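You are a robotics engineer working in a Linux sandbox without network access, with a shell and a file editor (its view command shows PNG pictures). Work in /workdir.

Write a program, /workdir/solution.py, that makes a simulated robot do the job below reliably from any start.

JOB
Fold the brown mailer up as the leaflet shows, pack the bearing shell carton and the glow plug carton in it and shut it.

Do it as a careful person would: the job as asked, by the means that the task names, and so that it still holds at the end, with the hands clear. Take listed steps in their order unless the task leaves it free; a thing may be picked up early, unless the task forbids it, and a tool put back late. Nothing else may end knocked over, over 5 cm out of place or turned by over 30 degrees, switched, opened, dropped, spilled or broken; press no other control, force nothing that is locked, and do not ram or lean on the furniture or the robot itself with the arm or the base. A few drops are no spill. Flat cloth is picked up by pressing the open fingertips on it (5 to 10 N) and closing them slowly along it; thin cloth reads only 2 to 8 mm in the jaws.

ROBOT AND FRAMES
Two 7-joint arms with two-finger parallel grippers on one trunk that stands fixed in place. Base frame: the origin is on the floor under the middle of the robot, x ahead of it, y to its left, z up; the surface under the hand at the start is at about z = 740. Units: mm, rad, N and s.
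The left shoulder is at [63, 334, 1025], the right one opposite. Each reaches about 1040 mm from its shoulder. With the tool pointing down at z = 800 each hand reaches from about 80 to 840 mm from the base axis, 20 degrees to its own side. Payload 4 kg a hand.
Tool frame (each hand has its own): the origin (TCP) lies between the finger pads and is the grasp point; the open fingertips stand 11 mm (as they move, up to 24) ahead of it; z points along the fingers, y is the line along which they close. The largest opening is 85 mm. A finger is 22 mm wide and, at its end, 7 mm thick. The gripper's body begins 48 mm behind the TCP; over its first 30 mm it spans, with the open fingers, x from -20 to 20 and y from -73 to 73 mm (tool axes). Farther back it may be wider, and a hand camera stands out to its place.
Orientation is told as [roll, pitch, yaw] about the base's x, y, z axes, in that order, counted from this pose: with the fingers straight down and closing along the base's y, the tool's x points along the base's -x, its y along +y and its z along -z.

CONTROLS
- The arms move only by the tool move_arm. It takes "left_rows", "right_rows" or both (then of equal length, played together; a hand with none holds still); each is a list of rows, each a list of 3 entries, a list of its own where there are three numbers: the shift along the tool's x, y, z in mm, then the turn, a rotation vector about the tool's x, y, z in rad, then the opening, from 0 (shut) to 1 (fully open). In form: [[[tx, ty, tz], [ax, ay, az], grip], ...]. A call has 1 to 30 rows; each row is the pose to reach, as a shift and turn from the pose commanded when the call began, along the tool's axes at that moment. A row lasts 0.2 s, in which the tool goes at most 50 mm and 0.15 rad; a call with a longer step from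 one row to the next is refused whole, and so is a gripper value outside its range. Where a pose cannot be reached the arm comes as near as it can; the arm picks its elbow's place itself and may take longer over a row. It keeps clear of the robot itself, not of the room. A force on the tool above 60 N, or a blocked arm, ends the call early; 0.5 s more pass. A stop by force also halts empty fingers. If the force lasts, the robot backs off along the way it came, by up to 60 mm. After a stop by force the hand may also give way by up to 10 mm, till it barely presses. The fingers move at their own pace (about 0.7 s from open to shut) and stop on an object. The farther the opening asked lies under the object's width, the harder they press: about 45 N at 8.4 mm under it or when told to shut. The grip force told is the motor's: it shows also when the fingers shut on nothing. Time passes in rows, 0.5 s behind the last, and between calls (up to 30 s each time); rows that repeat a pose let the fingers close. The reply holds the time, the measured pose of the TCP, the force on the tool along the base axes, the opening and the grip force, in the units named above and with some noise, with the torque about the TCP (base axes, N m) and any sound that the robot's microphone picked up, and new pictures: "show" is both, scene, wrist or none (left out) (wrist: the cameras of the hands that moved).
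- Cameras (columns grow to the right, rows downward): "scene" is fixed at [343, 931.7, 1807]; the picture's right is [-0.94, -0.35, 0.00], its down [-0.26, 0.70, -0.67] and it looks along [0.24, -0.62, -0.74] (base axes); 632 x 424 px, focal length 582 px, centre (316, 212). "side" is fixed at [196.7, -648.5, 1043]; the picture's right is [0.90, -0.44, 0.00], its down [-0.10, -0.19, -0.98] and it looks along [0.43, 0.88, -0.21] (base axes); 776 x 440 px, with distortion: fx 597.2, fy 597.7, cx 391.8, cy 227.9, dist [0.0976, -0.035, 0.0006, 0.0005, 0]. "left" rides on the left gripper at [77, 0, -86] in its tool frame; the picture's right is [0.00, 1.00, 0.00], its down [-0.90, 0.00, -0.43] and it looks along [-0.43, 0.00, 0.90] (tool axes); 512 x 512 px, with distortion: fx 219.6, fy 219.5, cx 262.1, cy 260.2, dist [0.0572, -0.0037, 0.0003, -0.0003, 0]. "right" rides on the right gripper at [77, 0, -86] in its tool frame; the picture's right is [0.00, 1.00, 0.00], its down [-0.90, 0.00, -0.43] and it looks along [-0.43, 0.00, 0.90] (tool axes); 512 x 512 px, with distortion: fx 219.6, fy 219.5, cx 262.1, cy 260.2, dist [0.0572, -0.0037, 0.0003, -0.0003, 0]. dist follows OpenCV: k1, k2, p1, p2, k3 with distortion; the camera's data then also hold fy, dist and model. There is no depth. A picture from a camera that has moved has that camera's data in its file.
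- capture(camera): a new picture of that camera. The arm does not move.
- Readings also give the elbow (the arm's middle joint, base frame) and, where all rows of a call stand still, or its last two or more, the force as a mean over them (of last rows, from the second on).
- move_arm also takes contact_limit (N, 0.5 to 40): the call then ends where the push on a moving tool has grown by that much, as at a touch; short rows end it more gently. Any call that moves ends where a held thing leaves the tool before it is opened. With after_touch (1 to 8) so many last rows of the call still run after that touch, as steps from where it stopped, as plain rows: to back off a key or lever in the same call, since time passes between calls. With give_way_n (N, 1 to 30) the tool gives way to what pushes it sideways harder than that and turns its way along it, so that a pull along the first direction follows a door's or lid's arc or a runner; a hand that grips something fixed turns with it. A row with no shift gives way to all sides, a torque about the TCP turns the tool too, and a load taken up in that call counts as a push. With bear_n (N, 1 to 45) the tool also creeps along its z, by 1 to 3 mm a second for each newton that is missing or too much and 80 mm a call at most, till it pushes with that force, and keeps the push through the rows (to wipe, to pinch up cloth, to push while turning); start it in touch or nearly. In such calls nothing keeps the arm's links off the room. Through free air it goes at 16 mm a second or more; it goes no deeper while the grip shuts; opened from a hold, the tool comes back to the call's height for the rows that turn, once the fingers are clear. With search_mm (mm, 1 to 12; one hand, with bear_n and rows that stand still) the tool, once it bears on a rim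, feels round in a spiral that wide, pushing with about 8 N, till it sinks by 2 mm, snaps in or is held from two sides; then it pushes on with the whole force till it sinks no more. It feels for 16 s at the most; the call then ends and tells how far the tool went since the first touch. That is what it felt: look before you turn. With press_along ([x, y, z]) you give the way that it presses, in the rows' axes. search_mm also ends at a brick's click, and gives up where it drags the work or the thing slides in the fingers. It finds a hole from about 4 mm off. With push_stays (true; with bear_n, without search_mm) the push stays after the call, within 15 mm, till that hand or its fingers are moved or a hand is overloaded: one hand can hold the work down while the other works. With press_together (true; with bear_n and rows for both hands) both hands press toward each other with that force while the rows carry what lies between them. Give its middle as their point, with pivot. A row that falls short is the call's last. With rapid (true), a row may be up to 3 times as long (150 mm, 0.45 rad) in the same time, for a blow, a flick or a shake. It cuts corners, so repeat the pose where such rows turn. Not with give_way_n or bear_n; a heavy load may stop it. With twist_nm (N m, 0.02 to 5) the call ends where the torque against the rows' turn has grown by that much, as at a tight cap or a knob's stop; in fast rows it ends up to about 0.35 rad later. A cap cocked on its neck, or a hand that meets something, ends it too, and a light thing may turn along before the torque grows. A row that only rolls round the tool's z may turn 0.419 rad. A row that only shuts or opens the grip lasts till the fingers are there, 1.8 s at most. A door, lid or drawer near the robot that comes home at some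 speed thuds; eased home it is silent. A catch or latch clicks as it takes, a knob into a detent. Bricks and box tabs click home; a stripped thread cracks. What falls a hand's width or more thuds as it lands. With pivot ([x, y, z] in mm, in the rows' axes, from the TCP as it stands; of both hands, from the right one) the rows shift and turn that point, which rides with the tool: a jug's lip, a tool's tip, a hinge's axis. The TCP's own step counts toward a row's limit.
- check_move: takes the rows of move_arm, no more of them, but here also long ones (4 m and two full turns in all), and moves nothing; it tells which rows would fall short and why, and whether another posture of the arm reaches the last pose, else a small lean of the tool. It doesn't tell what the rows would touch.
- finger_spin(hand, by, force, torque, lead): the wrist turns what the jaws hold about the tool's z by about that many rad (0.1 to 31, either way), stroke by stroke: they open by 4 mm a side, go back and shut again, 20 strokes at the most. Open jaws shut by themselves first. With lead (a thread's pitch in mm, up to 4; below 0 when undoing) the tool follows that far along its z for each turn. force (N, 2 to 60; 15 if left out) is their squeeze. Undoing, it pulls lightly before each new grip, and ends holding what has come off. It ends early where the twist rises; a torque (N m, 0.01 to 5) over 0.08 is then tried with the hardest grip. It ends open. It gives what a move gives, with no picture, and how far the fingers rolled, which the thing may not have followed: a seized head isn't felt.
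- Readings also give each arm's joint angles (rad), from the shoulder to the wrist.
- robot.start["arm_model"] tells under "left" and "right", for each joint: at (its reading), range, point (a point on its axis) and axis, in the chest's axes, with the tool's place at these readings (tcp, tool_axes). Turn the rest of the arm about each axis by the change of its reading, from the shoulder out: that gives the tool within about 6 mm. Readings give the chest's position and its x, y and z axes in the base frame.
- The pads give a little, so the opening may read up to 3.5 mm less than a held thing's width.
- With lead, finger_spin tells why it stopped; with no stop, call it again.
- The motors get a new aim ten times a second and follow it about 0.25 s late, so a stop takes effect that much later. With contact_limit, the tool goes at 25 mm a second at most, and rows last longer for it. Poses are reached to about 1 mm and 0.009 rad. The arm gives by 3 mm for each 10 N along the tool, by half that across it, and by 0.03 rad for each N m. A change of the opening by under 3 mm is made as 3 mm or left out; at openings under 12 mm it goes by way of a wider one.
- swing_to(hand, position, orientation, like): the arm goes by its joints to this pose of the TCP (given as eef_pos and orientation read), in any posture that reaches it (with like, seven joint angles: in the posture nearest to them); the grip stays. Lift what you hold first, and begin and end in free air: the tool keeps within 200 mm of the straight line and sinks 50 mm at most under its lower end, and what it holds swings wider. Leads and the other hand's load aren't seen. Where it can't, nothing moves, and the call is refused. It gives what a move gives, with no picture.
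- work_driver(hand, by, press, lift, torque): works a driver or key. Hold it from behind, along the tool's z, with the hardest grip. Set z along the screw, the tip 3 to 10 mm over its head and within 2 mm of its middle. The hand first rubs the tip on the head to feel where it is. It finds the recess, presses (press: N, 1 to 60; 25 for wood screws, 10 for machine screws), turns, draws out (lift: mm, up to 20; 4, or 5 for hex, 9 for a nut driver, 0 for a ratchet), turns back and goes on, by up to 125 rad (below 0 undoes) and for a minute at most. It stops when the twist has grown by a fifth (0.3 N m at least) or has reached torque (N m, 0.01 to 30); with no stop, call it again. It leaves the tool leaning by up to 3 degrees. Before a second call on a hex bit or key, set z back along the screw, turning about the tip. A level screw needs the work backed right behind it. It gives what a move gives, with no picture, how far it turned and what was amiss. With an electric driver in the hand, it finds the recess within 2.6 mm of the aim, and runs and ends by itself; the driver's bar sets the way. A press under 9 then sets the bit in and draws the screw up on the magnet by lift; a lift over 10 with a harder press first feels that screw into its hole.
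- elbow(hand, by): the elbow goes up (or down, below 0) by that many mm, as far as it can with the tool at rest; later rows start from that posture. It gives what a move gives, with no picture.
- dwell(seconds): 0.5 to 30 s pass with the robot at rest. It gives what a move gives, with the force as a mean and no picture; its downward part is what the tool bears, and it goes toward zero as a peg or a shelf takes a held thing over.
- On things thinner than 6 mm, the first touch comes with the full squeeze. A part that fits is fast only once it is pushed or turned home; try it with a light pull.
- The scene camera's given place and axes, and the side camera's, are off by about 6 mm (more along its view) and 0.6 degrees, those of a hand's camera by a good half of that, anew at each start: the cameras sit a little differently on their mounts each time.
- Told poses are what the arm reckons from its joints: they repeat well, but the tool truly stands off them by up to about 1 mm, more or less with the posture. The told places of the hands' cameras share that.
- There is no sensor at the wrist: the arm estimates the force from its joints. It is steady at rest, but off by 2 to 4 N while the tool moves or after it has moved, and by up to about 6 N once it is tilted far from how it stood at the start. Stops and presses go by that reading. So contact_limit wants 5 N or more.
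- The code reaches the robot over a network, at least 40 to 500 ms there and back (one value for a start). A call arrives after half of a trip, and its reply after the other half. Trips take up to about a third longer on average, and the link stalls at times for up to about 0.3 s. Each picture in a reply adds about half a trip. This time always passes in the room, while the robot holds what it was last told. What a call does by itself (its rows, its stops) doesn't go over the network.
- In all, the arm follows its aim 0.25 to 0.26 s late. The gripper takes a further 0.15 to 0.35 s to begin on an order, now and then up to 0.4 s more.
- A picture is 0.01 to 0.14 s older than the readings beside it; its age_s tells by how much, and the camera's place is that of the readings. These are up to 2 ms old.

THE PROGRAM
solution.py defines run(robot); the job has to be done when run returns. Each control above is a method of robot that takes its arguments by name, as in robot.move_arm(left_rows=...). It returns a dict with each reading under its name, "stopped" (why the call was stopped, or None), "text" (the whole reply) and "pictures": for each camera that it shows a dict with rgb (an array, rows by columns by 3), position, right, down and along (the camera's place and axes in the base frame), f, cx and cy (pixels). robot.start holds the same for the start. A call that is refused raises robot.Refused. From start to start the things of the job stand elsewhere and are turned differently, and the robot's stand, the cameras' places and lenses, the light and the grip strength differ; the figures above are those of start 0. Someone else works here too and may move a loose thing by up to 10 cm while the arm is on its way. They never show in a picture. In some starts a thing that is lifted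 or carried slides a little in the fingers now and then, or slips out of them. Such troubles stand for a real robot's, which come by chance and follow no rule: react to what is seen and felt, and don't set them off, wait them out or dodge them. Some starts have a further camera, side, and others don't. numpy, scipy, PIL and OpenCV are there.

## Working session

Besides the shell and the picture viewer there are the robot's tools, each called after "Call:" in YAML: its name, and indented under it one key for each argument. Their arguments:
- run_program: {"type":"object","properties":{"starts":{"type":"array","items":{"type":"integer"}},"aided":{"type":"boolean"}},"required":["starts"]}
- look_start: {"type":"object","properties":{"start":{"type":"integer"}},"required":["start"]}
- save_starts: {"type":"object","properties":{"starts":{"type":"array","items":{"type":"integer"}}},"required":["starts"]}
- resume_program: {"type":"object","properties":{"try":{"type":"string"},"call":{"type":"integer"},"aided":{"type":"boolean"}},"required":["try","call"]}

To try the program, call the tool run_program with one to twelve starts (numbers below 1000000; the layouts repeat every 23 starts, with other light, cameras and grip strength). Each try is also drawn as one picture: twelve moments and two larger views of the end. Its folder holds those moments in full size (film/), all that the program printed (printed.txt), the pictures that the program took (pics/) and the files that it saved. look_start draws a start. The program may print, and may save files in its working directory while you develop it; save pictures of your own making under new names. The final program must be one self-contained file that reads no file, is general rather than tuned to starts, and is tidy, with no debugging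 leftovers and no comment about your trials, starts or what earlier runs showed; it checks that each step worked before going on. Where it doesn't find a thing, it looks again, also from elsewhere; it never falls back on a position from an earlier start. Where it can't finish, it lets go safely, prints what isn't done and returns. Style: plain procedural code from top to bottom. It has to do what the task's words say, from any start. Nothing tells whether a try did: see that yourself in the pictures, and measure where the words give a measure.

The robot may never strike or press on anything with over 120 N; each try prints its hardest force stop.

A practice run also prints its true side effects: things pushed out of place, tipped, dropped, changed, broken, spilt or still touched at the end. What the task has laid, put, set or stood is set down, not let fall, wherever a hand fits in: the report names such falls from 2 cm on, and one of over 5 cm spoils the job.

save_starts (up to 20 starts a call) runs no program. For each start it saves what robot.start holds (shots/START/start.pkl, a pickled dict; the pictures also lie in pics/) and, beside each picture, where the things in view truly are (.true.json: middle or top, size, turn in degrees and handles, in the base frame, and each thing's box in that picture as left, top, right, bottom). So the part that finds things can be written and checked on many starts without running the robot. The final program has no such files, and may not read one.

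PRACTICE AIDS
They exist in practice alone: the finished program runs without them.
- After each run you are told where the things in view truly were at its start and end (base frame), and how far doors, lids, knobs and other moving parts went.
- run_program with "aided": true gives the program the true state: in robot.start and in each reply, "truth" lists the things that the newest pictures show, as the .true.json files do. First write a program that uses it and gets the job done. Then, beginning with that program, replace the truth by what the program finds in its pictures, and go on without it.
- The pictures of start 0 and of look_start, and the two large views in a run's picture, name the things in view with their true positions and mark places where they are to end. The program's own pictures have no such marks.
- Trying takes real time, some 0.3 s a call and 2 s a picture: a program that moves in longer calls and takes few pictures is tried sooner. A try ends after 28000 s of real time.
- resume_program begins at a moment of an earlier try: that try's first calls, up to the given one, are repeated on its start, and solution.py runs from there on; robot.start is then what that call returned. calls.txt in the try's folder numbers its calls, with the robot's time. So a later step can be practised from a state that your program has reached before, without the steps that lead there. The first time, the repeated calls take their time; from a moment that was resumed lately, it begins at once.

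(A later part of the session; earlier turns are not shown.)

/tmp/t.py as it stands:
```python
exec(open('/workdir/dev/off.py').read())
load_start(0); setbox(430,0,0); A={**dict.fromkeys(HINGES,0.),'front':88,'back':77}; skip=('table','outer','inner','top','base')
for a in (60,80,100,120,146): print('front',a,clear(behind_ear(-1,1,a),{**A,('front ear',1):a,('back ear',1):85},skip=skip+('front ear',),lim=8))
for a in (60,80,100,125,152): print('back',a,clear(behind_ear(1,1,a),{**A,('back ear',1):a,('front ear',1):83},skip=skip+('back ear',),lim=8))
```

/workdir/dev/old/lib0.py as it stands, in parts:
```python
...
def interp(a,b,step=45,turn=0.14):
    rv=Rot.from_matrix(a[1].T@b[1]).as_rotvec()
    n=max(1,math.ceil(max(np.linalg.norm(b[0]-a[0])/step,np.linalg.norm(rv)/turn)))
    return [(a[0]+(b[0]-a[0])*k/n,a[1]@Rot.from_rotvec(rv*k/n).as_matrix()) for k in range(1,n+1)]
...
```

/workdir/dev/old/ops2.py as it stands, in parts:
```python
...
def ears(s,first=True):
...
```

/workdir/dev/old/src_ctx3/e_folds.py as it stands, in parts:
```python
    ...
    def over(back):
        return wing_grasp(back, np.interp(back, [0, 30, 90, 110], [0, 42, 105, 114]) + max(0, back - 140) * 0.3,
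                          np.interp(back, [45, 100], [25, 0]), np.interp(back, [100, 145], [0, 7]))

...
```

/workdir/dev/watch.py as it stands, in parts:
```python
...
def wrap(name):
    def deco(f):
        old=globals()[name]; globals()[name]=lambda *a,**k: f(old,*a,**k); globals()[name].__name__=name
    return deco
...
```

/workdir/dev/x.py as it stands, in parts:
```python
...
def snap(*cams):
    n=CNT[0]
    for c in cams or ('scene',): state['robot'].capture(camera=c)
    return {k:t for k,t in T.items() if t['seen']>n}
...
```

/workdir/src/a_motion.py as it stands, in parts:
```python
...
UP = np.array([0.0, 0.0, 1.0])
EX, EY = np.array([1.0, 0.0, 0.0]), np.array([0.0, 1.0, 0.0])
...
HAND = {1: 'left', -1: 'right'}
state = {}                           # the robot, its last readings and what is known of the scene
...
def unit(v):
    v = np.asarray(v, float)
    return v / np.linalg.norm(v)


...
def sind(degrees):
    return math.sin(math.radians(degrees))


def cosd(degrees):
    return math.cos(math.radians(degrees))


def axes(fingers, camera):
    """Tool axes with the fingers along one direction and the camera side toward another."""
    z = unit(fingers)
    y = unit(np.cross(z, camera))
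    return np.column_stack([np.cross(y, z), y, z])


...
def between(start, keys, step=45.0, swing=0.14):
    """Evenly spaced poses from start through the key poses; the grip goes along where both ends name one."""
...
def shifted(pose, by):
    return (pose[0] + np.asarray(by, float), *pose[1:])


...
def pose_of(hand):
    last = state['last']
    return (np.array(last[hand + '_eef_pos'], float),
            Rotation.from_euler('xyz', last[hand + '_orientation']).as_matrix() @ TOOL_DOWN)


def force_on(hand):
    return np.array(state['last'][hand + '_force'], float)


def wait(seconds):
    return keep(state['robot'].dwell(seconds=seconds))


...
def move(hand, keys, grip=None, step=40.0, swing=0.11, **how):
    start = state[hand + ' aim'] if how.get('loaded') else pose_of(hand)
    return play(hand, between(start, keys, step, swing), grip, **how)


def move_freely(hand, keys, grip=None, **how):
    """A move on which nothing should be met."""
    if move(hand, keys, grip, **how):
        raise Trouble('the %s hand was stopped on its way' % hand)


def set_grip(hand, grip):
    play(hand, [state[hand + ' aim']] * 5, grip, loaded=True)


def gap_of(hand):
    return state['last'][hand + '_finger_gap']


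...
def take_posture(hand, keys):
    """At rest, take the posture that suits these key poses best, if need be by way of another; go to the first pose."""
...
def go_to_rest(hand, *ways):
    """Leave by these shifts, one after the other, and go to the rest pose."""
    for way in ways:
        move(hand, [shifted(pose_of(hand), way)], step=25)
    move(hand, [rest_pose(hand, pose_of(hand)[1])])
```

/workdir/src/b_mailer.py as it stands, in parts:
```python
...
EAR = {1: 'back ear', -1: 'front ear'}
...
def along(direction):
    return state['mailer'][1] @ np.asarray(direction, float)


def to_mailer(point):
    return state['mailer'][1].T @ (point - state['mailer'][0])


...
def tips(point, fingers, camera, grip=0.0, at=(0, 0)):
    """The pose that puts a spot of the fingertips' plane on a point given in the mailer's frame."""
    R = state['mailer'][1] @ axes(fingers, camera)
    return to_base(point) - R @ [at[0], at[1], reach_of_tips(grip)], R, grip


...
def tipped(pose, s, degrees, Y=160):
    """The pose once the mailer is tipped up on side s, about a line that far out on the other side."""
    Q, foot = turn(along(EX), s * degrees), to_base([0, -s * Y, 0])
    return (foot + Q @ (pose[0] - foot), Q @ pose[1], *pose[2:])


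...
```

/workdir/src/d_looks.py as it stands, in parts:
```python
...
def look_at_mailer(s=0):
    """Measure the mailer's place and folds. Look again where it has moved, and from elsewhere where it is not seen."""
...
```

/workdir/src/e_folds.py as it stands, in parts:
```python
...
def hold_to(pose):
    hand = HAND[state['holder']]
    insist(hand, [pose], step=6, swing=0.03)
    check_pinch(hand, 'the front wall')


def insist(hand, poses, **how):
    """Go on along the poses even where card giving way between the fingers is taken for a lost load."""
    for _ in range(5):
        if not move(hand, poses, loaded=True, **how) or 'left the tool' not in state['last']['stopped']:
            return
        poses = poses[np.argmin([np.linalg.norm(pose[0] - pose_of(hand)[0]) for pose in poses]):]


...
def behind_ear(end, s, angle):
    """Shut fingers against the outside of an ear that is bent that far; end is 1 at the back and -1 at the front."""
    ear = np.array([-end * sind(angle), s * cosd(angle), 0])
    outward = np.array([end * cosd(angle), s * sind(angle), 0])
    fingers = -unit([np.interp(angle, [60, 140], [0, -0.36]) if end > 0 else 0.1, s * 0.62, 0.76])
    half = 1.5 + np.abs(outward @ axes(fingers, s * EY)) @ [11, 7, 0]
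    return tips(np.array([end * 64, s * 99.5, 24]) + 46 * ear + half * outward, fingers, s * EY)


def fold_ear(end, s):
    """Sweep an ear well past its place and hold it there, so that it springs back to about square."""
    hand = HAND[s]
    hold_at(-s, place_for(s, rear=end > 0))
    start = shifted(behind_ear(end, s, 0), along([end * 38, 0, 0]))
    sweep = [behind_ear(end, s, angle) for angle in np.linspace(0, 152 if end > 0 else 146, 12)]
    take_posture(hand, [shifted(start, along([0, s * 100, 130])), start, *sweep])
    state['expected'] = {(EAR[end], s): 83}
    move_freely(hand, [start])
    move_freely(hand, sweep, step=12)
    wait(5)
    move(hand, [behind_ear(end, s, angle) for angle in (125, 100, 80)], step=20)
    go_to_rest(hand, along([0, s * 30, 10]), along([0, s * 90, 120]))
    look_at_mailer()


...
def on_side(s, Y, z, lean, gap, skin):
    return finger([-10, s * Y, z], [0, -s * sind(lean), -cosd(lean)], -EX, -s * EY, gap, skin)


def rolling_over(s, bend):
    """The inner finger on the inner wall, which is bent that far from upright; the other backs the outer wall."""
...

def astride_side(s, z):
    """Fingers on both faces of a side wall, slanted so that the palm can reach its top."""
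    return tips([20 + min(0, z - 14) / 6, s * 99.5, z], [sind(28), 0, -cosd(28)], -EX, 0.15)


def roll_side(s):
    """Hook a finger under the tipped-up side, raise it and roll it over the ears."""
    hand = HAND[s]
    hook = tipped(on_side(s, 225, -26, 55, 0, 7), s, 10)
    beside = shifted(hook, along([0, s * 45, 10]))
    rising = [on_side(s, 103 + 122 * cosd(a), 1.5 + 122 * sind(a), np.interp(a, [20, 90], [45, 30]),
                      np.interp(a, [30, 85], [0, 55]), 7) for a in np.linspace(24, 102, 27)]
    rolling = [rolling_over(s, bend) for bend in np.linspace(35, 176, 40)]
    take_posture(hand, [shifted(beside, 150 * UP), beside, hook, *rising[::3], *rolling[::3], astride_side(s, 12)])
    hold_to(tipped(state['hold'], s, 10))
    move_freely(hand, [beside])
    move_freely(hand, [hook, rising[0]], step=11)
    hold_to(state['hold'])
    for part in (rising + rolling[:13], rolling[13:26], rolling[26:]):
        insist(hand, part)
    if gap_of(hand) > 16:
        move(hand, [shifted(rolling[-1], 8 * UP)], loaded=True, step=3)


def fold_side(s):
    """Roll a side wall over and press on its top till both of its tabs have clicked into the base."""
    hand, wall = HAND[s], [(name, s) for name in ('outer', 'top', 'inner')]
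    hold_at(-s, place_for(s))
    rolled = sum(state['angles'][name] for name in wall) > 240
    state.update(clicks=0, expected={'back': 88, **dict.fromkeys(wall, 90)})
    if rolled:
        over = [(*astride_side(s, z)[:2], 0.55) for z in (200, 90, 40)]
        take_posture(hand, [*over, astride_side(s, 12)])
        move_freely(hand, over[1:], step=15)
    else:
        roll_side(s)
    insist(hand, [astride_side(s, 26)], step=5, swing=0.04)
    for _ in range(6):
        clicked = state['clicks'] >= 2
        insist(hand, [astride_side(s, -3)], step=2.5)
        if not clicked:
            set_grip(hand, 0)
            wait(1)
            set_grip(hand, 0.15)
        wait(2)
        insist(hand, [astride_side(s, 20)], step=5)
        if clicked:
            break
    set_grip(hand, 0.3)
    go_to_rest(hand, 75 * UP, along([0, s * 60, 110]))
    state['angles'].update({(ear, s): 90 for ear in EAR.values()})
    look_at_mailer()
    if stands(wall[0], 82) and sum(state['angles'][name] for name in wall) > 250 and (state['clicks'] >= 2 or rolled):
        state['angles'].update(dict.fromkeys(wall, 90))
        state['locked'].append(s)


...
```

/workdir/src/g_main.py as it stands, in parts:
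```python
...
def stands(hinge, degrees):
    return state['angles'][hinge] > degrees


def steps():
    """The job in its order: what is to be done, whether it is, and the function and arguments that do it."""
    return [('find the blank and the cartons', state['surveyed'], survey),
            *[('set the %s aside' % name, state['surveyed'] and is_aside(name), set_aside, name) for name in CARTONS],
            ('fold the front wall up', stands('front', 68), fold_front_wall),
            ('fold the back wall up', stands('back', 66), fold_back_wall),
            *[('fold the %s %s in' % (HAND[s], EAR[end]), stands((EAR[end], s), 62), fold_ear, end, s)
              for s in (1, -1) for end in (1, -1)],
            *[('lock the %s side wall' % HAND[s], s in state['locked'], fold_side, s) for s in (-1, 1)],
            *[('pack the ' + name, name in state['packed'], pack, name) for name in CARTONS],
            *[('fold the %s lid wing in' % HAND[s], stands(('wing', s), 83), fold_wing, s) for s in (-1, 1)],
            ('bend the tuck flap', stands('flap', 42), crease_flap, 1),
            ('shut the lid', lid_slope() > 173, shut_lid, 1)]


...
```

```bash
cd /workdir; cp -r src dev/old/src_ctx6; python - <<'P'
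s=open('src/e_folds.py').read()
s=s.replace('''    fingers = -unit([np.interp(angle, [60, 140], [0, -0.36]) if end > 0 else 0.1, s * 0.62, 0.76])
    half = 1.5 + np.abs(outward @ axes(fingers, s * EY)) @ [11, 7, 0]
    return tips(np.array([end * 64, s * 99.5, 24]) + 46 * ear + half * outward, fingers, s * EY)
''','''    lean, height, out = (np.interp(angle, [60, 140], [0, -0.36]), 24, 46) if end > 0 else (0.04, 42, 43)
    fingers = -unit([lean, s * 0.62, 0.76])
    half = 1.5 + np.abs(outward @ axes(fingers, s * EY)) @ [11, 7, 0]
    return tips(np.array([end * 64, s * 99.5, height]) + out * ear + half * outward, fingers, s * EY)
''')
s=s.replace('''def astride_side(s, z):''','''def astride_side(s, z, grip):''').replace("[sind(28), 0, -cosd(28)], -EX, 0.15)","[sind(28), 0, -cosd(28)], -EX, grip)")
s=s.replace("*rolling[::3], astride_side(s, 12)])","*rolling[::3], astride_side(s, 12, 0)])")
s=s.replace('''    if gap_of(hand) > 16:
        move(hand, [shifted(rolling[-1], 8 * UP)], loaded=True, step=3)

''','''

def press_side_home(s):
    """Pinch the wall to bring its tabs over their slots; only then, pinching lightly, press on its top."""
    hand = HAND[s]
    insist(hand, [astride_side(s, 19, 0.28)], step=4, swing=0.04)
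    insist(hand, [astride_side(s, 25, 0)], step=0.8)
    set_grip(hand, 0.08)
    insist(hand, [astride_side(s, -8, 0.08)], step=2.5)
    wait(4)
    insist(hand, [astride_side(s, 13, 0.08)], step=5)

''')
a=s.index("        over = [(*astride_side"); b=s.index("    set_grip(hand, 0.3)\n    go_to_rest(hand, 75")
s=s[:a]+'''        over = [astride_side(s, z, 0.55) for z in (200, 90, 40, 12)]
        take_posture(hand, over)
        move_freely(hand, over[1:3], step=15)
    else:
        roll_side(s)
    for _ in range(4):
        press_side_home(s)
        if state['clicks'] >= 2:
            break
'''+s[b:]
open('src/e_folds.py','w').write(s)
P
grep -E "^BEGIN fold_side" runs/048_start5/log.txt; N=$(grep -E "^BEGIN fold_side 1" runs/048_start5/log.txt | awk '{print $NF}'); ./lg 048_start5 $N $((N+24)) | cut -c1-130 | tail -16
```

```text
BEGIN fold_side -1 243
BEGIN fold_side 1 275
#281 right: 3 r tip [-17.9, -148.1, 341.6] F [3.0, -1.5, 2.1] gap 85.2
#282 dwell seconds: 0.5 l tip [-43.3, 161.3, 363.1] F [1.3, -0.4, 0.9] gap 34.0 r tip [-17.7, -148.2, 341.8] F [3.2, -1.1, 1.8] ga
#284 right: 3 r tip [-44.5, -197.1, 429.5] F [3.1, 0.2, -0.8] gap 85.2 FIT 25 picture_from err [1.0, 3.0, -0.4] sup [0.93, 0.0] mo
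#285 swing_to hand: right,  rating 0.23439908226617634 r tip [-70.0, -324.0, 374.8] F [2.2, 1.0, 0.1] gap 85.2
#286 right: 8 r tip [-64.3, -57.8, 246.4] F [0.9, -0.2, 1.6] gap 42.4
#287 right: 3 r tip [-65.1, -55.1, 128.0] F [1.6, 0.1, 1.4] gap 42.4
#288 dwell seconds: 0.5 l tip [-41.6, 162.9, 362.8] F [1.0, 1.2, 0.8] gap 34.0 r tip [-65.1, -55.1, 127.9] F [1.7, 0.1, 1.3] gap 4
#290 right: 2 r tip [-65.0, -54.6, 82.4] F [1.5, 0.7, 1.4] gap 42.4
#291 right: 5, contact_limit: 10 r tip [-64.4, -44.8, 33.0] F [1.1, -0.7, 2.1] gap 42.4
#292 right: 5 r tip [-64.3, -44.3, 31.1] F [1.2, -0.4, 2.4] gap 2.9
#293 right: 10 r tip [-109.3, -131.9, 31.1] F [2.1, 1.5, 1.0] gap 2.9
#294 swing_to hand: left,  rating 0.5 l tip [-80.9, 117.4, 418.4] F [1.8, 2.7, -0.3] gap 34.0
#295 left: 3 l tip [-17.0, 148.4, 342.1] F [-0.2, 3.4, -1.2] gap 85.2
#296 dwell seconds: 0.5 l tip [-17.1, 148.3, 342.2] F [-0.1, 3.5, -1.3] gap 85.2 r tip [-64.8, -45.4, 31.1] F [1.8, 1.3, 0.8] gap 
#298 left: 3 l tip [-83.4, 125.4, 428.9] F [0.8, 2.9, -2.1] gap 85.2 FIT 27 picture_from err [2.3, -1.1, 0.3] sup [0.85, 0.0] move
#299 swing_to hand: left,  rating 0.19235856336602986 l tip [-108.5, 87.3, 464.0] F [-0.3, 2.4, -1.6] gap 85.2
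```

```bash
cd /workdir; cat > dev/e8.py <<'E'
def ang(tag,hand):
    snap('scene')
    print(tag,' '.join(f"{k}={T[n]['now']:.0f}"+'?'*(T[n]['seen']<CNT[0]-2) for k,n in (('ba','back wall'),('o',hand+' outer wall'),('t',hand+' wall top'),('i',hand+' inner wall')) if n in T),'F',(state['mailer'][1].T@force_on(hand)).round(),'g',gap_of(hand),'c',state['clicks'],'tip',to_mailer(pose_of(hand)[0]+24*pose_of(hand)[1][:,2]).round(1),(state['last']['stopped'] or '')[:30])
IN=[0]
@wrap('press_side_home')
def _(old,s):
    IN[0]=HAND[s]; ang('begin',IN[0]); old(s); IN[0]=0
for _n in ('insist','set_grip','wait'):
    def _f(old,*a,_n=_n,**k):
        r=old(*a,**k)
        if IN[0]: ang(_n,IN[0])
        return r
    wrap(_n)(_f)
E
echo "def trial(robot): fold_side(1); print(state['locked'])" > /tmp/t.py; ./rs 048_start5 275 dev/e8.py /tmp/t.py
```

```text
ok
```

Call:
resume_program:
  try: "048_start5"
  call: 274
  aided: true

```text
start 5: the program ran to its end; ended at 851 s after 57 calls; force stops 0; side effects: spares front is still touched; picture: runs/055_start5/film.png
truly, at the start (base frame, mm): brown mailer middle [560.0, 118.0, 741.0], turned -93.0 degrees; bearing shell carton middle [449.0, -257.0, 750.0], turned -26.0 degrees; brown mailer inside top [564.0, 118.0, 743.0], turned -93.0 degrees; glow plug carton middle [500.0, 448.0, 751.0], turned 158.0 degrees; brown mailer right inner wall middle [550.0, -93.0, 741.0], turned to 0.0 degrees (shut 90.0, open 0.0); brown mailer right wall top middle [552.0, -56.0, 741.0], turned to 0.0 degrees (shut 90.0, open 0.0); brown mailer right outer wall middle [554.0, -19.0, 741.0], turned to 0.0 degrees (shut 90.0, open 0.0); brown mailer right front ear middle [457.0, -6.0, 741.0], turned to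 -0.0 degrees (shut 90.0, open 0.0); brown mailer left inner wall middle [570.0, 330.0, 741.0], turned to 0.0 degrees (shut 90.0, open 0.0); brown mailer right back ear middle [651.0, -15.0, 741.0], turned to 0.0 degrees (shut 90.0, open 0.0); brown mailer left wall top middle [569.0, 293.0, 741.0], turned to 0.0 degrees (shut 90.0, open 0.0); brown mailer left front ear middle [470.0, 251.0, 741.0], turned to -0.0 degrees (shut 90.0, open 0.0); brown mailer left outer wall middle [567.0, 256.0, 741.0], turned to 0.0 degrees (shut 90.0, open 0.0); brown mailer front wall middle [463.0, 123.0, 741.0], turned to 0.0 degrees (shut 90.0, open 0.0); brown mailer right lid wing middle [750.0, -9.0, 741.0], turned to 0.0 degrees (shut 90.0, open 0.0); brown mailer back wall middle [658.0, 113.0, 741.0], turned to -0.0 degrees (shut 90.0, open 0.0)
truly, at the end (base frame, mm): brown mailer middle [429.0, -28.0, 742.0], turned -104.0 degrees; bearing shell carton middle [484.0, -462.0, 750.0], turned -26.0 degrees; brown mailer inside top [433.0, -29.0, 743.0], turned -104.0 degrees; glow plug carton middle [545.0, 483.0, 751.0], turned 158.0 degrees; brown mailer front wall middle [366.0, -12.0, 775.0], turned to 88.4 degrees (shut 90.0, open 0.0); brown mailer right front ear middle [369.0, -118.0, 775.0], turned to 85.6 degrees (shut 90.0, open 0.0); brown mailer right inner wall middle [400.0, -143.0, 815.0], turned to 70.9 degrees (shut 90.0, open 0.0); brown mailer right outer wall middle [399.0, -150.0, 768.0], turned to 49.0 degrees (shut 90.0, open 0.0); brown mailer right back ear middle [440.0, -136.0, 775.0], turned to 85.8 degrees (shut 90.0, open 0.0); brown mailer right wall top middle [393.0, -172.0, 797.0], turned to 33.7 degrees (shut 90.0, open 0.0); brown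 mailer back wall middle [493.0, -44.0, 776.0], turned to 87.9 degrees (shut 90.0, open 0.0); brown mailer left front ear middle [419.0, 78.0, 775.0], turned to 89.6 degrees (shut 90.0, open 0.0); brown mailer left inner wall middle [453.0, 66.0, 776.0], turned to 89.1 degrees (shut 90.0, open 0.0); brown mailer left wall top middle [454.0, 69.0, 810.0], turned to 90.3 degrees (shut 90.0, open 0.0); brown mailer lid middle [497.0, -45.0, 872.0], turned to -0.8 degrees (shut 90.0, open 0.0); brown mailer left outer wall middle [455.0, 73.0, 776.0], turned to 89.6 degrees (shut 90.0, open 0.0)
truly, parts that move: brown mailer right inner wall turns from 90 (shut) to 0 (open) degrees: 0 at the start, 0 to 120.3 on the way, 70.9 at the end; brown mailer right wall top turns from 90 (shut) to 0 (open) degrees: 0 at the start, 0 to 66.4 on the way, 33.7 at the end; brown mailer right outer wall turns from 90 (shut) to 0 (open) degrees: 0 at the start, 0 to 90.4 on the way, 49 at the end; brown mailer right front ear turns from 90 (shut) to 0 (open) degrees: -0 at the start, -27.9 to 141 on the way, 85.6 at the end; brown mailer left inner wall turns from 90 (shut) to 0 (open) degrees: 0 at the start, 0 to 121.9 on the way, 89.1 at the end; brown mailer right back ear turns from 90 (shut) to 0 (open) degrees: 0 at the start, -10.5 to 147.5 on the way, 85.8 at the end; brown mailer left wall top turns from 90 (shut) to 0 (open) degrees: 0 at the start, 0 to 91.4 on the way, 90.3 at the end; brown mailer left front ear turns from 90 (shut) to 0 (open) degrees: -0 at the start, -27.9 to 141 on the way, 89.6 at the end
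begin ba=78 o=89 t=35 i=110 F [-2. -8. 13.] g 34.0 c 0 tip [-8.7 91.3 35.9] 
insist ba=80 o=90 t=48 i=113 F [-11.  -3.  17.] g 26.8 c 0 tip [14.7 92.5 25.5] 
insist ba=82 o=90 t=58 i=122 F [-2.  1.  2.] g 9.6 c 0 tip [15.4 99.4 22.3] 
set_grip ba=82 o=90 t=60 i=120 F [-1.  3.  1.] g 9.2 c 0 tip [11.5 98.8 20.6] 
insist ba=83 o=90 t=73 i=107 F [-5.  4. 43.] g 10.3 c 0 tip [19.3 97.5 14.2] 
wait ba=88 o=90 t=90 i=90 F [-3.  4. 40.] g 10.8 c 2 tip [18.9 97.  11.7] 
insist ba=88 o=90 t=91 i=89 F [-3.  1.  1.] g 10.8 c 2 tip [17.3 98.  12.3] 
[-1, 1]
```

```bash
cd /workdir; python - <<'P'
s=open('src/e_folds.py').read()
a=s.index('def roll_side(s):'); b=s.index('def press_side_home')
s=s[:a]+'''def roll_side(s):
    """Raise a side and roll it over the ears. A flat one is tipped up first, so that a finger gets under it."""
    hand, flat = HAND[s], not stands(('outer', s), 30)
    rolling = [rolling_over(s, bend) for bend in np.linspace(35, 176, 40)]
    if flat:
        hook = tipped(on_side(s, 225, -26, 55, 0, 7), s, 10)
        rising = [on_side(s, 103 + 122 * cosd(a), 1.5 + 122 * sind(a), np.interp(a, [20, 90], [45, 30]),
                          np.interp(a, [30, 85], [0, 55]), 7) for a in np.linspace(24, 102, 27)] + rolling[:11]
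    else:
        hook = on_side(s, 110, 108, 55, 85, 0)
        rising = between(hook, rolling[10:11], 4)
    beside = shifted(hook, along([0, s * 45, 10]))
    take_posture(hand, [shifted(beside, 150 * UP), beside, hook, *rising[::3], *rolling[12::3], astride_side(s, 12, 0)])
    hold_to(tipped(state['hold'], s, 10 * flat))
    move_freely(hand, [beside])
    move_freely(hand, [hook, rising[0]], step=11)
    hold_to(state['hold'])
    for part in (rising + rolling[11:13], rolling[13:26], rolling[26:]):
        insist(hand, part)


'''+s[b:]
a=s.index("    if rolled:\n"); b=s.index("    for _ in range(4):\n        press_side_home")
s=s[:a]+"    roll_side(s)\n"+s[b:]
open('src/e_folds.py','w').write(s)
P
sed -n '/^def press_side_home/,/^# ---.*the lid/p' src/e_folds.py
cat > /tmp/t.py <<'E'
def trial(robot):
    wall=[(n,-1) for n in ('outer','top','inner')]
    state['locked']=[]; state['angles'].update(dict.fromkeys(wall,0.),back=78); state['expected']={'back':88,**dict.fromkeys(wall,90)}
    look_at_mailer(); print([round(state['angles'][k]) for k in wall+['back']])
    fold_side(-1); print(state['locked']); fold_side(1); print(state['locked'])
E
./rs 048_start5 275 dev/e8.py /tmp/t.py
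```

```text
def press_side_home(s):
    """Pinch the wall to bring its tabs over their slots; only then, pinching lightly, press on its top."""
    hand = HAND[s]
    insist(hand, [astride_side(s, 19, 0.28)], step=4, swing=0.04)
    insist(hand, [astride_side(s, 25, 0)], step=0.8)
    set_grip(hand, 0.08)
    insist(hand, [astride_side(s, -8, 0.08)], step=2.5)
    wait(4)
    insist(hand, [astride_side(s, 13, 0.08)], step=5)


def fold_side(s):
    """Roll a side wall over and press on its top till both of its tabs have clicked into the base."""
    hand, wall = HAND[s], [(name, s) for name in ('outer', 'top', 'inner')]
    hold_at(-s, place_for(s))
    rolled = sum(state['angles'][name] for name in wall) > 240
    state.update(clicks=0, expected={'back': 88, **dict.fromkeys(wall, 90)})
    roll_side(s)
    for _ in range(4):
        press_side_home(s)
        if state['clicks'] >= 2:
            break
    set_grip(hand, 0.3)
    go_to_rest(hand, 75 * UP, along([0, s * 60, 110]))
    state['angles'].update({(ear, s): 90 for ear in EAR.values()})
    look_at_mailer()
    if stands(wall[0], 82) and sum(state['angles'][name] for name in wall) > 250 and (state['clicks'] >= 2 or rolled):
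        state['angles'].update(dict.fromkeys(wall, 90))
        state['locked'].append(s)


# ---------------------------------------------------------------- the lid
ok
```

Call:
resume_program:
  try: "048_start5"
  call: 274
  aided: true

```text
start 5: the program ran to its end; ended at 952 s after 95 calls; force stops 0; side effects: spares front is still touched; picture: runs/056_start5/film.png
truly, at the start (base frame, mm): brown mailer middle [560.0, 118.0, 741.0], turned -93.0 degrees; bearing shell carton middle [449.0, -257.0, 750.0], turned -26.0 degrees; brown mailer inside top [564.0, 118.0, 743.0], turned -93.0 degrees; glow plug carton middle [500.0, 448.0, 751.0], turned 158.0 degrees; brown mailer right inner wall middle [550.0, -93.0, 741.0], turned to 0.0 degrees (shut 90.0, open 0.0); brown mailer right wall top middle [552.0, -56.0, 741.0], turned to 0.0 degrees (shut 90.0, open 0.0); brown mailer right outer wall middle [554.0, -19.0, 741.0], turned to 0.0 degrees (shut 90.0, open 0.0); brown mailer right front ear middle [457.0, -6.0, 741.0], turned to -0.0 degrees (shut 90.0, open 0.0); brown mailer left inner wall middle [570.0, 330.0, 741.0], turned to 0.0 degrees (shut 90.0, open 0.0); brown mailer right back ear middle [651.0, -15.0, 741.0], turned to 0.0 degrees (shut 90.0, open 0.0); brown mailer left wall top middle [569.0, 293.0, 741.0], turned to 0.0 degrees (shut 90.0, open 0.0); brown mailer left front ear middle [470.0, 251.0, 741.0], turned to -0.0 degrees (shut 90.0, open 0.0); brown mailer left outer wall middle [567.0, 256.0, 741.0], turned to 0.0 degrees (shut 90.0, open 0.0); brown mailer front wall middle [463.0, 123.0, 741.0], turned to 0.0 degrees (shut 90.0, open 0.0); brown mailer right lid wing middle [750.0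, -9.0, 741.0], turned to 0.0 degrees (shut 90.0, open 0.0); brown mailer back wall middle [658.0, 113.0, 741.0], turned to -0.0 degrees (shut 90.0, open 0.0)
truly, at the end (base frame, mm): brown mailer middle [429.0, -28.0, 742.0], turned -104.0 degrees; bearing shell carton middle [484.0, -462.0, 750.0], turned -26.0 degrees; brown mailer inside top [433.0, -29.0, 744.0], turned -104.0 degrees; glow plug carton middle [545.0, 483.0, 751.0], turned 158.0 degrees; brown mailer front wall middle [366.0, -12.0, 775.0], turned to 88.6 degrees (shut 90.0, open 0.0); brown mailer right front ear middle [369.0, -116.0, 775.0], turned to 89.6 degrees (shut 90.0, open 0.0); brown mailer right inner wall middle [405.0, -121.0, 776.0], turned to 87.3 degrees (shut 90.0, open 0.0); brown mailer right wall top middle [404.0, -125.0, 810.0], turned to 92.1 degrees (shut 90.0, open 0.0); brown mailer right outer wall middle [403.0, -128.0, 776.0], turned to 89.6 degrees (shut 90.0, open 0.0); brown mailer right back ear middle [439.0, -134.0, 776.0], turned to 89.6 degrees (shut 90.0, open 0.0); brown mailer back wall middle [491.0, -43.0, 777.0], turned to 89.4 degrees (shut 90.0, open 0.0); brown mailer left front ear middle [418.0, 78.0, 775.0], turned to 89.6 degrees (shut 90.0, open 0.0); brown mailer left inner wall middle [452.0, 66.0, 776.0], turned to 85.8 degrees (shut 90.0, open 0.0); brown mailer lid middle [491.0, -44.0, 873.0], turned to -0.3 degrees (shut 90.0, open 0.0); brown mailer left wall top middle [453.0, 69.0, 810.0], turned to 93.5 degrees (shut 90.0, open 0.0); brown mailer left outer wall middle [454.0, 73.0, 776.0], turned to 89.6 degrees (shut 90.0, open 0.0)
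truly, parts that move: brown mailer right inner wall turns from 90 (shut) to 0 (open) degrees: 0 at the start, 0 to 123.3 on the way, 87.3 at the end; brown mailer right wall top turns from 90 (shut) to 0 (open) degrees: 0 at the start, 0 to 93.4 on the way, 92.1 at the end; brown mailer right outer wall turns from 90 (shut) to 0 (open) degrees: 0 at the start, 0 to 90.4 on the way, 89.6 at the end; brown mailer right front ear turns from 90 (shut) to 0 (open) degrees: -0 at the start, -0 to 90 on the way, 89.6 at the end; brown mailer left inner wall turns from 90 (shut) to 0 (open) degrees: 0 at the start, 0 to 108.7 on the way, 85.8 at the end; brown mailer right back ear turns from 90 (shut) to 0 (open) degrees: 0 at the start, 0 to 90 on the way, 89.6 at the end; brown mailer left wall top turns from 90 (shut) to 0 (open) degrees: 0 at the start, 0 to 99.7 on the way, 93.5 at the end; brown mailer left front ear turns from 90 (shut) to 0 (open) degrees: -0 at the start, -0 to 90 on the way, 89.6 at the end
[49, 24, 58, 83]
begin ba=82 o=90 t=54 i=123 F [ 2. -4.  4.] g 13.7 c 0 tip [  -8.6 -101.4   30.4] 
insist ba=82 o=90 t=52 i=115 F [1. 1. 4.] g 22.3 c 0 tip [  20.4 -100.1   19.4] 
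insist ba=82 o=90 t=59 i=120 F [ 2. -4. -4.] g 9.2 c 0 tip [  21.3 -104.4   21.9] 
set_grip ba=82 o=90 t=60 i=119 F [ 2. -4. -3.] g 9.6 c 0 tip [  21.8 -104.1   22.5] 
insist ba=83 o=90 t=73 i=107 F [  1. -12.  44.] g 9.6 c 0 tip [  21.3 -102.9   14. ] 
wait ba=88 o=90 t=93 i=87 F [  1. -10.  42.] g 10.3 c 2 tip [  20.3 -102.5   11.2] 
insist ba=88 o=90 t=93 i=87 F [ 1. -5.  5.] g 10.0 c 2 tip [  20.5 -101.6   12.9] 
[-1]
begin ba=88 o=89 t=98 i=64 F [-1. -2.  7.] g 21.1 c 0 tip [-8.8 96.4 32.9] 
insist ba=88 o=89 t=98 i=64 F [-5. -1.  6.] g 25.6 c 0 tip [17.7 95.1 22.3] 
insist ba=88 o=90 t=71 i=109 F [-1.  2.  0.] g 9.6 c 0 tip [ 18.6 100.   24.6] 
set_grip ba=88? o=90 t=72 i=108 F [-2. -0.  1.] g 9.6 c 0 tip [ 18.8 100.1  24.6] 
insist ba=89 o=90 t=93 i=87 F [-1.  6. 39.] g 10.0 c 2 tip [20.8 99.6 12.3] 
wait ba=89 o=90 t=95 i=86 F [ 1.  6. 38.] g 10.0 c 2 tip [20.  99.2 11.5] 
insist ba=89 o=90 t=95 i=86 F [-1.  4. -0.] g 10.0 c 2 tip [19.2 99.8 12.7] 
[-1, 1]
```

```bash
cd /workdir; grep -h "^FIT" runs/048_*/log.txt | grep -oE " (be|fe)[LR]-?[0-9]+/-?[0-9]+" | grep -v "0/-1" | sort | uniq -c | sort -k2 | awk '{printf "%s ",$2}'; echo; cat rv
```

```text
beL82/67 beL82/68 beL83/71 beL83/75 beL84/72 beL90/68 beL90/84 beR84/69 beR84/72 beR84/76 beR85/69 beR86/75 feL90/72 feL90/82 feR90/84 feR90/85 
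#!/bin/bash
# rv run: review of a batch
for d in /workdir/runs/$1_start*; do echo "== $(basename $d) $(tail -1 $d/printed.txt | cut -c1-90) | $(grep -c ^BEGIN $d/log.txt) steps, $(tail -1 $d/calls.txt | cut -d' ' -f1-3)"
grep -E '^(NOTE|TROUBLE)' $d/log.txt | grep -v 'heard: click' | sed 's/Traceback.*//' | cut -c1-130 | head -${2:-8}
python - $d <<'P'
import sys,re,ast,collections
L=open(sys.argv[1]+'/log.txt').read().split('\n'); B=collections.Counter(' '.join(l.split()[1:-1]) for l in L if l.startswith('BEGIN'))
if max(B.values())>1: print('  repeated',{k:v for k,v in B.items() if v>1})
for l in L:
    m=re.match(r'FIT (\d+) (\w+) err (\[.*?\]) sup (\[.*?\]) moved (\d+) (.*)',l)
    if m:
        e=ast.literal_eval(m[3]); s=ast.literal_eval(m[4]); bad=[x for x in m[6].split() if (lambda a:abs(int(a[0])-int(a[1]))>11)(re.findall(r'-?\d+',x))]
        if (m[2]!='check_place' and (max(abs(e[0]),abs(e[1])-1)>4 or abs(e[2])>1.5 or s[0]<.6 or bad)) or int(m[5])>(11 if m[2]=='check_place' else 14): print('  ',l[:120])
P
done
```

```bash
cd /workdir; python - <<'P'
s=open('src/e_folds.py').read()
s=s.replace("state['expected'] = {(EAR[end], s): 83}","state['expected'] = {(EAR[end], s): 83, ('back ear', s): 83}")
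open('src/e_folds.py','w').write(s)
s=open('src/g_main.py').read()
s=s.replace("stands((EAR[end], s), 62)","stands((EAR[end], s), 69)")
open('src/g_main.py','w').write(s)
s=open('rv').read()
s=s.replace("bad=[x for x in m[6].split() if (","bad=[x for x in m[6].split() if not re.match(r'[fb]e[LR]-?\\d/-1',x) and (")
open('rv','w').write(s)
P
time python dev/o6.py 0 1 6 18 2>&1 | cut -c1-400; ./mk dev/watch.py
```

```text
0 e410  | 
1 e210  | F[666,208,873]k_wall=11 L[527,484,939]k_wall=27 R[480,-354,1042]ld_ear1-1=34 L[509,471,829]packgl=40
6 e310  | L[587,484,939]k_wall=44 F[726,208,873]k_wall=51
18 e460 [-0.0 t_wall:rapart mv] [0.09 t_wall:rapart mv] | R[649,-337,826]_asidebe=69
ok
real	0m35.304s
user	1m4.842s
sys	0m0.340s
```

Call:
run_program:
  starts: [8,9,10,11,15,16,17,19,21,22]
  aided: true

```text
start 8: the program ran to its end; ended at 1295 s after 517 calls; force stops 0; side effects: none; picture: runs/057_start8/film.png
truly, at the start (base frame, mm): brown mailer middle [567.0, 106.0, 741.0], turned -90.0 degrees; bearing shell carton middle [465.0, -208.0, 750.0], turned -160.0 degrees; brown mailer inside top [571.0, 106.0, 743.0], turned -90.0 degrees; glow plug carton middle [691.0, 356.0, 751.0], turned 164.0 degrees; brown mailer right inner wall middle [566.0, -106.0, 741.0], turned to 0.0 degrees (shut 90.0, open 0.0); brown mailer right wall top middle [566.0, -69.0, 741.0], turned to 0.0 degrees (shut 90.0, open 0.0); brown mailer right outer wall middle [566.0, -32.0, 741.0], turned to 0.0 degrees (shut 90.0, open 0.0); brown mailer right front ear middle [470.0, -22.0, 741.0], turned to -0.0 degrees (shut 90.0, open 0.0); brown mailer right back ear middle [663.0, -23.0, 741.0], turned to 0.0 degrees (shut 90.0, open 0.0); brown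 mailer left inner wall middle [568.0, 318.0, 741.0], turned to 0.0 degrees (shut 90.0, open 0.0); brown mailer left front ear middle [471.0, 235.0, 741.0], turned to -0.0 degrees (shut 90.0, open 0.0); brown mailer left wall top middle [568.0, 281.0, 741.0], turned to 0.0 degrees (shut 90.0, open 0.0); brown mailer left outer wall middle [568.0, 243.0, 741.0], turned to 0.0 degrees (shut 90.0, open 0.0); brown mailer front wall middle [469.0, 106.0, 741.0], turned to 0.0 degrees (shut 90.0, open 0.0); brown mailer right lid wing middle [762.0, -13.0, 741.0], turned to 0.0 degrees (shut 90.0, open 0.0); brown mailer back wall middle [665.0, 105.0, 741.0], turned to -0.0 degrees (shut 90.0, open 0.0)
truly, at the end (base frame, mm): brown mailer middle [429.0, -25.0, 741.0], turned -104.0 degrees; bearing shell carton middle [427.0, -53.0, 753.0], turned 166.0 degrees; brown mailer inside top [433.0, -26.0, 743.0], turned -104.0 degrees; glow plug carton middle [445.0, 17.0, 754.0], turned 166.0 degrees; brown mailer right wall top middle [404.0, -123.0, 810.0], turned to 87.3 degrees (shut 90.0, open 0.0); brown mailer right lid wing middle [407.0, -113.0, 782.0], turned to 93.9 degrees (shut 90.0, open 0.0); brown mailer right outer wall middle [404.0, -126.0, 776.0], turned to 89.6 degrees (shut 90.0, open 0.0); brown mailer right back ear middle [438.0, -131.0, 774.0], turned to 89.6 degrees (shut 90.0, open 0.0); brown mailer right inner wall middle [405.0, -119.0, 776.0], turned to 92.1 degrees (shut 90.0, open 0.0); brown mailer lid middle [429.0, -25.0, 807.0], turned to 91.0 degrees (shut 90.0, open 0.0); brown mailer right front ear middle [370.0, -114.0, 775.0], turned to 89.6 degrees (shut 90.0, open 0.0); brown mailer left wall top middle [453.0, 72.0, 809.0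], turned to 92.9 degrees (shut 90.0, open 0.0); brown mailer back wall middle [490.0, -41.0, 776.0], turned to 91.1 degrees (shut 90.0, open 0.0); brown mailer left lid wing middle [451.0, 62.0, 782.0], turned to 93.4 degrees (shut 90.0, open 0.0); brown mailer left front ear middle [419.0, 80.0, 775.0], turned to 89.6 degrees (shut 90.0, open 0.0); brown mailer left outer wall middle [454.0, 75.0, 776.0], turned to 89.6 degrees (shut 90.0, open 0.0)
truly, parts that move: brown mailer right inner wall turns from 90 (shut) to 0 (open) degrees: 0 at the start, 0 to 121.7 on the way, 92.1 at the end; brown mailer right wall top turns from 90 (shut) to 0 (open) degrees: 0 at the start, 0 to 89 on the way, 87.3 at the end; brown mailer right outer wall turns from 90 (shut) to 0 (open) degrees: 0 at the start, -0.5 to 90.4 on the way, 89.6 at the end; brown mailer right front ear turns from 90 (shut) to 0 (open) degrees: -0 at the start, -25.7 to 142.1 on the way, 89.6 at the end; brown mailer right back ear turns from 90 (shut) to 0 (open) degrees: 0 at the start, -10.6 to 144.7 on the way, 89.6 at the end; brown mailer left inner wall turns from 90 (shut) to 0 (open) degrees: 0 at the start, 0 to 107.5 on the way, 86.5 at the end; brown mailer left front ear turns from 90 (shut) to 0 (open) degrees: -0 at the start, -25.7 to 142.9 on the way, 89.6 at the end; brown mailer left wall top turns from 90 (shut) to 0 (open) degrees: 0 at the start, 0 to 99.7 on the way, 92.9 at the end
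The mailer is folded, packed and shut.

start 9: the program ran to its end; ended at 1139 s after 499 calls; force stops 0; side effects: none; picture: runs/057_start9/film.png
truly, at the start (base frame, mm): brown mailer middle [535.0, 105.0, 741.0], turned -119.0 degrees; bearing shell carton middle [496.0, -244.0, 750.0], turned -8.0 degrees; brown mailer inside top [539.0, 103.0, 743.0], turned -119.0 degrees; glow plug carton middle [464.0, 488.0, 751.0], turned -60.0 degrees; brown mailer left front ear middle [513.0, 265.0, 741.0], turned to -0.0 degrees (shut 90.0, open 0.0); brown mailer right inner wall middle [434.0, -80.0, 741.0], turned to 0.0 degrees (shut 90.0, open 0.0); brown mailer right wall top middle [451.0, -48.0, 741.0], turned to 0.0 degrees (shut 90.0, open 0.0); brown mailer right front ear middle [389.0, 39.0, 741.0], turned to -0.0 degrees (shut 90.0, open 0.0); brown mailer right outer wall middle [469.0, -15.0, 741.0], turned to 0.0 degrees (shut 90.0, open 0.0); brown mailer front wall middle [450.0, 152.0, 741.0], turned to 0.0 degrees (shut 90.0, open 0.0); brown mailer left outer wall middle [602.0, 226.0, 741.0], turned to 0.0 degrees (shut 90.0, open 0.0); brown mailer left wall top middle [619.0, 259.0, 741.0], turned to 0.0 degrees (shut 90.0, open 0.0); brown mailer left inner wall middle [637.0, 291.0, 741.0], turned to 0.0 degrees (shut 90.0, open 0.0); brown mailer right back ear middle [558.0, -54.0, 741.0], turned to 0.0 degrees (shut 90.0, open 0.0); brown mailer back wall middle [622.0, 58.0, 741.0], turned to -0.0 degrees (shut 90.0, open 0.0); brown mailer left back ear middle [682.0, 172.0, 741.0], turned to 0.0 degrees (shut 90.0, open 0.0)
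truly, at the end (base frame, mm): brown mailer middle [429.0, -26.0, 741.0], turned -104.0 degrees; bearing shell carton middle [428.0, -55.0, 753.0], turned -14.0 degrees; brown mailer inside top [433.0, -27.0, 743.0], turned -104.0 degrees; glow plug carton middle [444.0, 17.0, 754.0], turned -14.0 degrees; brown mailer right wall top middle [404.0, -123.0, 810.0], turned to 85.7 degrees (shut 90.0, open 0.0); brown mailer right lid wing middle [407.0, -114.0, 782.0], turned to 94.2 degrees (shut 90.0, open 0.0); brown mailer right outer wall middle [404.0, -126.0, 776.0], turned to 89.6 degrees (shut 90.0, open 0.0); brown mailer right inner wall middle [405.0, -119.0, 777.0], turned to 93.7 degrees (shut 90.0, open 0.0); brown mailer right back ear middle [438.0, -131.0, 774.0], turned to 89.6 degrees (shut 90.0, open 0.0); brown mailer lid middle [429.0, -26.0, 807.0], turned to 91.1 degrees (shut 90.0, open 0.0); brown mailer left wall top middle [453.0, 71.0, 809.0], turned to 92.6 degrees (shut 90.0, open 0.0); brown mailer right front ear middle [370.0, -114.0, 775.0], turned to 89.6 degrees (shut 90.0, open 0.0); brown mailer back wall middle [490.0, -41.0, 776.0], turned to 91.0 degrees (shut 90.0, open 0.0); brown mailer left lid wing middle [451.0, 61.0, 782.0], turned to 95.0 degrees (shut 90.0, open 0.0); brown mailer left front ear middle [418.0, 80.0, 775.0], turned to 89.6 degrees (shut 90.0, open 0.0); brown mailer left outer wall middle [454.0, 74.0, 776.0], turned to 89.6 degrees (shut 90.0, open 0.0)
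truly, parts that move: brown mailer left front ear turns from 90 (shut) to 0 (open) degrees: -0 at the start, -27.9 to 141.7 on the way, 89.6 at the end; brown mailer right inner wall turns from 90 (shut) to 0 (open) degrees: 0 at the start, 0 to 121.4 on the way, 93.7 at the end; brown mailer right wall top turns from 90 (shut) to 0 (open) degrees: 0 at the start, 0 to 87.4 on the way, 85.7 at the end; brown mailer right front ear turns from 90 (shut) to 0 (open) degrees: -0 at the start, -27.9 to 141.8 on the way, 89.6 at the end; brown mailer right outer wall turns from 90 (shut) to 0 (open) degrees: 0 at the start, -0.4 to 90.4 on the way, 89.6 at the end; brown mailer front wall turns from 90 (shut) to 0 (open) degrees: 0 at the start, 0 to 147 on the way, 89.4 at the end; brown mailer left outer wall turns from 90 (shut) to 0 (open) degrees: 0 at the start, 0 to 90.4 on the way, 89.6 at the end; brown mailer left wall top turns from 90 (shut) to 0 (open) degrees: 0 at the start, 0 to 99.7 on the way, 92.6 at the end
The mailer is folded, packed and shut.

start 10: the program ran to its end; ended at 1290 s after 544 calls; force stops 0; side effects: none; picture: runs/057_start10/film.png
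truly, at the start (base frame, mm): brown mailer middle [594.0, 78.0, 741.0], turned -67.0 degrees; bearing shell carton middle [563.0, -290.0, 750.0], turned 91.0 degrees; brown mailer inside top [598.0, 80.0, 743.0], turned -67.0 degrees; glow plug carton middle [704.0, 404.0, 751.0], turned 176.0 degrees; brown mailer right front ear middle [555.0, -78.0, 741.0], turned to -0.0 degrees (shut 90.0, open 0.0); brown mailer left inner wall middle [511.0, 273.0, 741.0], turned to 0.0 degrees (shut 90.0, open 0.0); brown mailer right inner wall middle [677.0, -117.0, 741.0], turned to 0.0 degrees (shut 90.0, open 0.0); brown mailer right wall top middle [662.0, -83.0, 741.0], turned to 0.0 degrees (shut 90.0, open 0.0); brown mailer left wall top middle [526.0, 239.0, 741.0], turned to 0.0 degrees (shut 90.0, open 0.0); brown mailer right outer wall middle [648.0, -48.0, 741.0], turned to 0.0 degrees (shut 90.0, open 0.0); brown mailer left outer wall middle [540.0, 205.0, 741.0], turned to 0.0 degrees (shut 90.0, open 0.0); brown mailer left front ear middle [455.0, 159.0, 741.0], turned to -0.0 degrees (shut 90.0, open 0.0); brown mailer front wall middle [504.0, 40.0, 741.0], turned to 0.0 degrees (shut 90.0, open 0.0); brown mailer left back ear middle [633.0, 235.0, 741.0], turned to 0.0 degrees (shut 90.0, open 0.0); brown mailer right back ear middle [733.0, -2.0, 741.0], turned to 0.0 degrees (shut 90.0, open 0.0); brown mailer left lid wing middle [728.0, 263.0, 741.0], turned to 0.0 degrees (shut 90.0, open 0.0)
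truly, at the end (base frame, mm): brown mailer middle [469.0, -26.0, 741.0], turned -104.0 degrees; bearing shell carton middle [467.0, -54.0, 753.0], turned -15.0 degrees; brown mailer inside top [473.0, -27.0, 743.0], turned -104.0 degrees; glow plug carton middle [486.0, 18.0, 754.0], turned 166.0 degrees; brown mailer right wall top middle [445.0, -123.0, 810.0], turned to 89.2 degrees (shut 90.0, open 0.0); brown mailer right lid wing middle [447.0, -113.0, 782.0], turned to 93.7 degrees (shut 90.0, open 0.0); brown mailer right outer wall middle [444.0, -126.0, 776.0], turned to 89.6 degrees (shut 90.0, open 0.0); brown mailer right inner wall middle [446.0, -119.0, 776.0], turned to 90.2 degrees (shut 90.0, open 0.0); brown mailer right front ear middle [410.0, -114.0, 775.0], turned to 89.6 degrees (shut 90.0, open 0.0); brown mailer right back ear middle [478.0, -131.0, 774.0], turned to 89.6 degrees (shut 90.0, open 0.0); brown mailer lid middle [470.0, -26.0, 807.0], turned to 91.0 degrees (shut 90.0, open 0.0); brown mailer left wall top middle [494.0, 71.0, 809.0], turned to 92.6 degrees (shut 90.0, open 0.0); brown mailer back wall middle [531.0, -41.0, 776.0], turned to 91.1 degrees (shut 90.0, open 0.0); brown mailer front wall middle [407.0, -10.0, 775.0], turned to 89.3 degrees (shut 90.0, open 0.0); brown mailer tuck flap middle [410.0, -10.0, 774.0], turned to 88.6 degrees (shut 90.0, open 0.0); brown mailer left front ear middle [460.0, 80.0, 775.0], turned to 89.6 degrees (shut 90.0, open 0.0)
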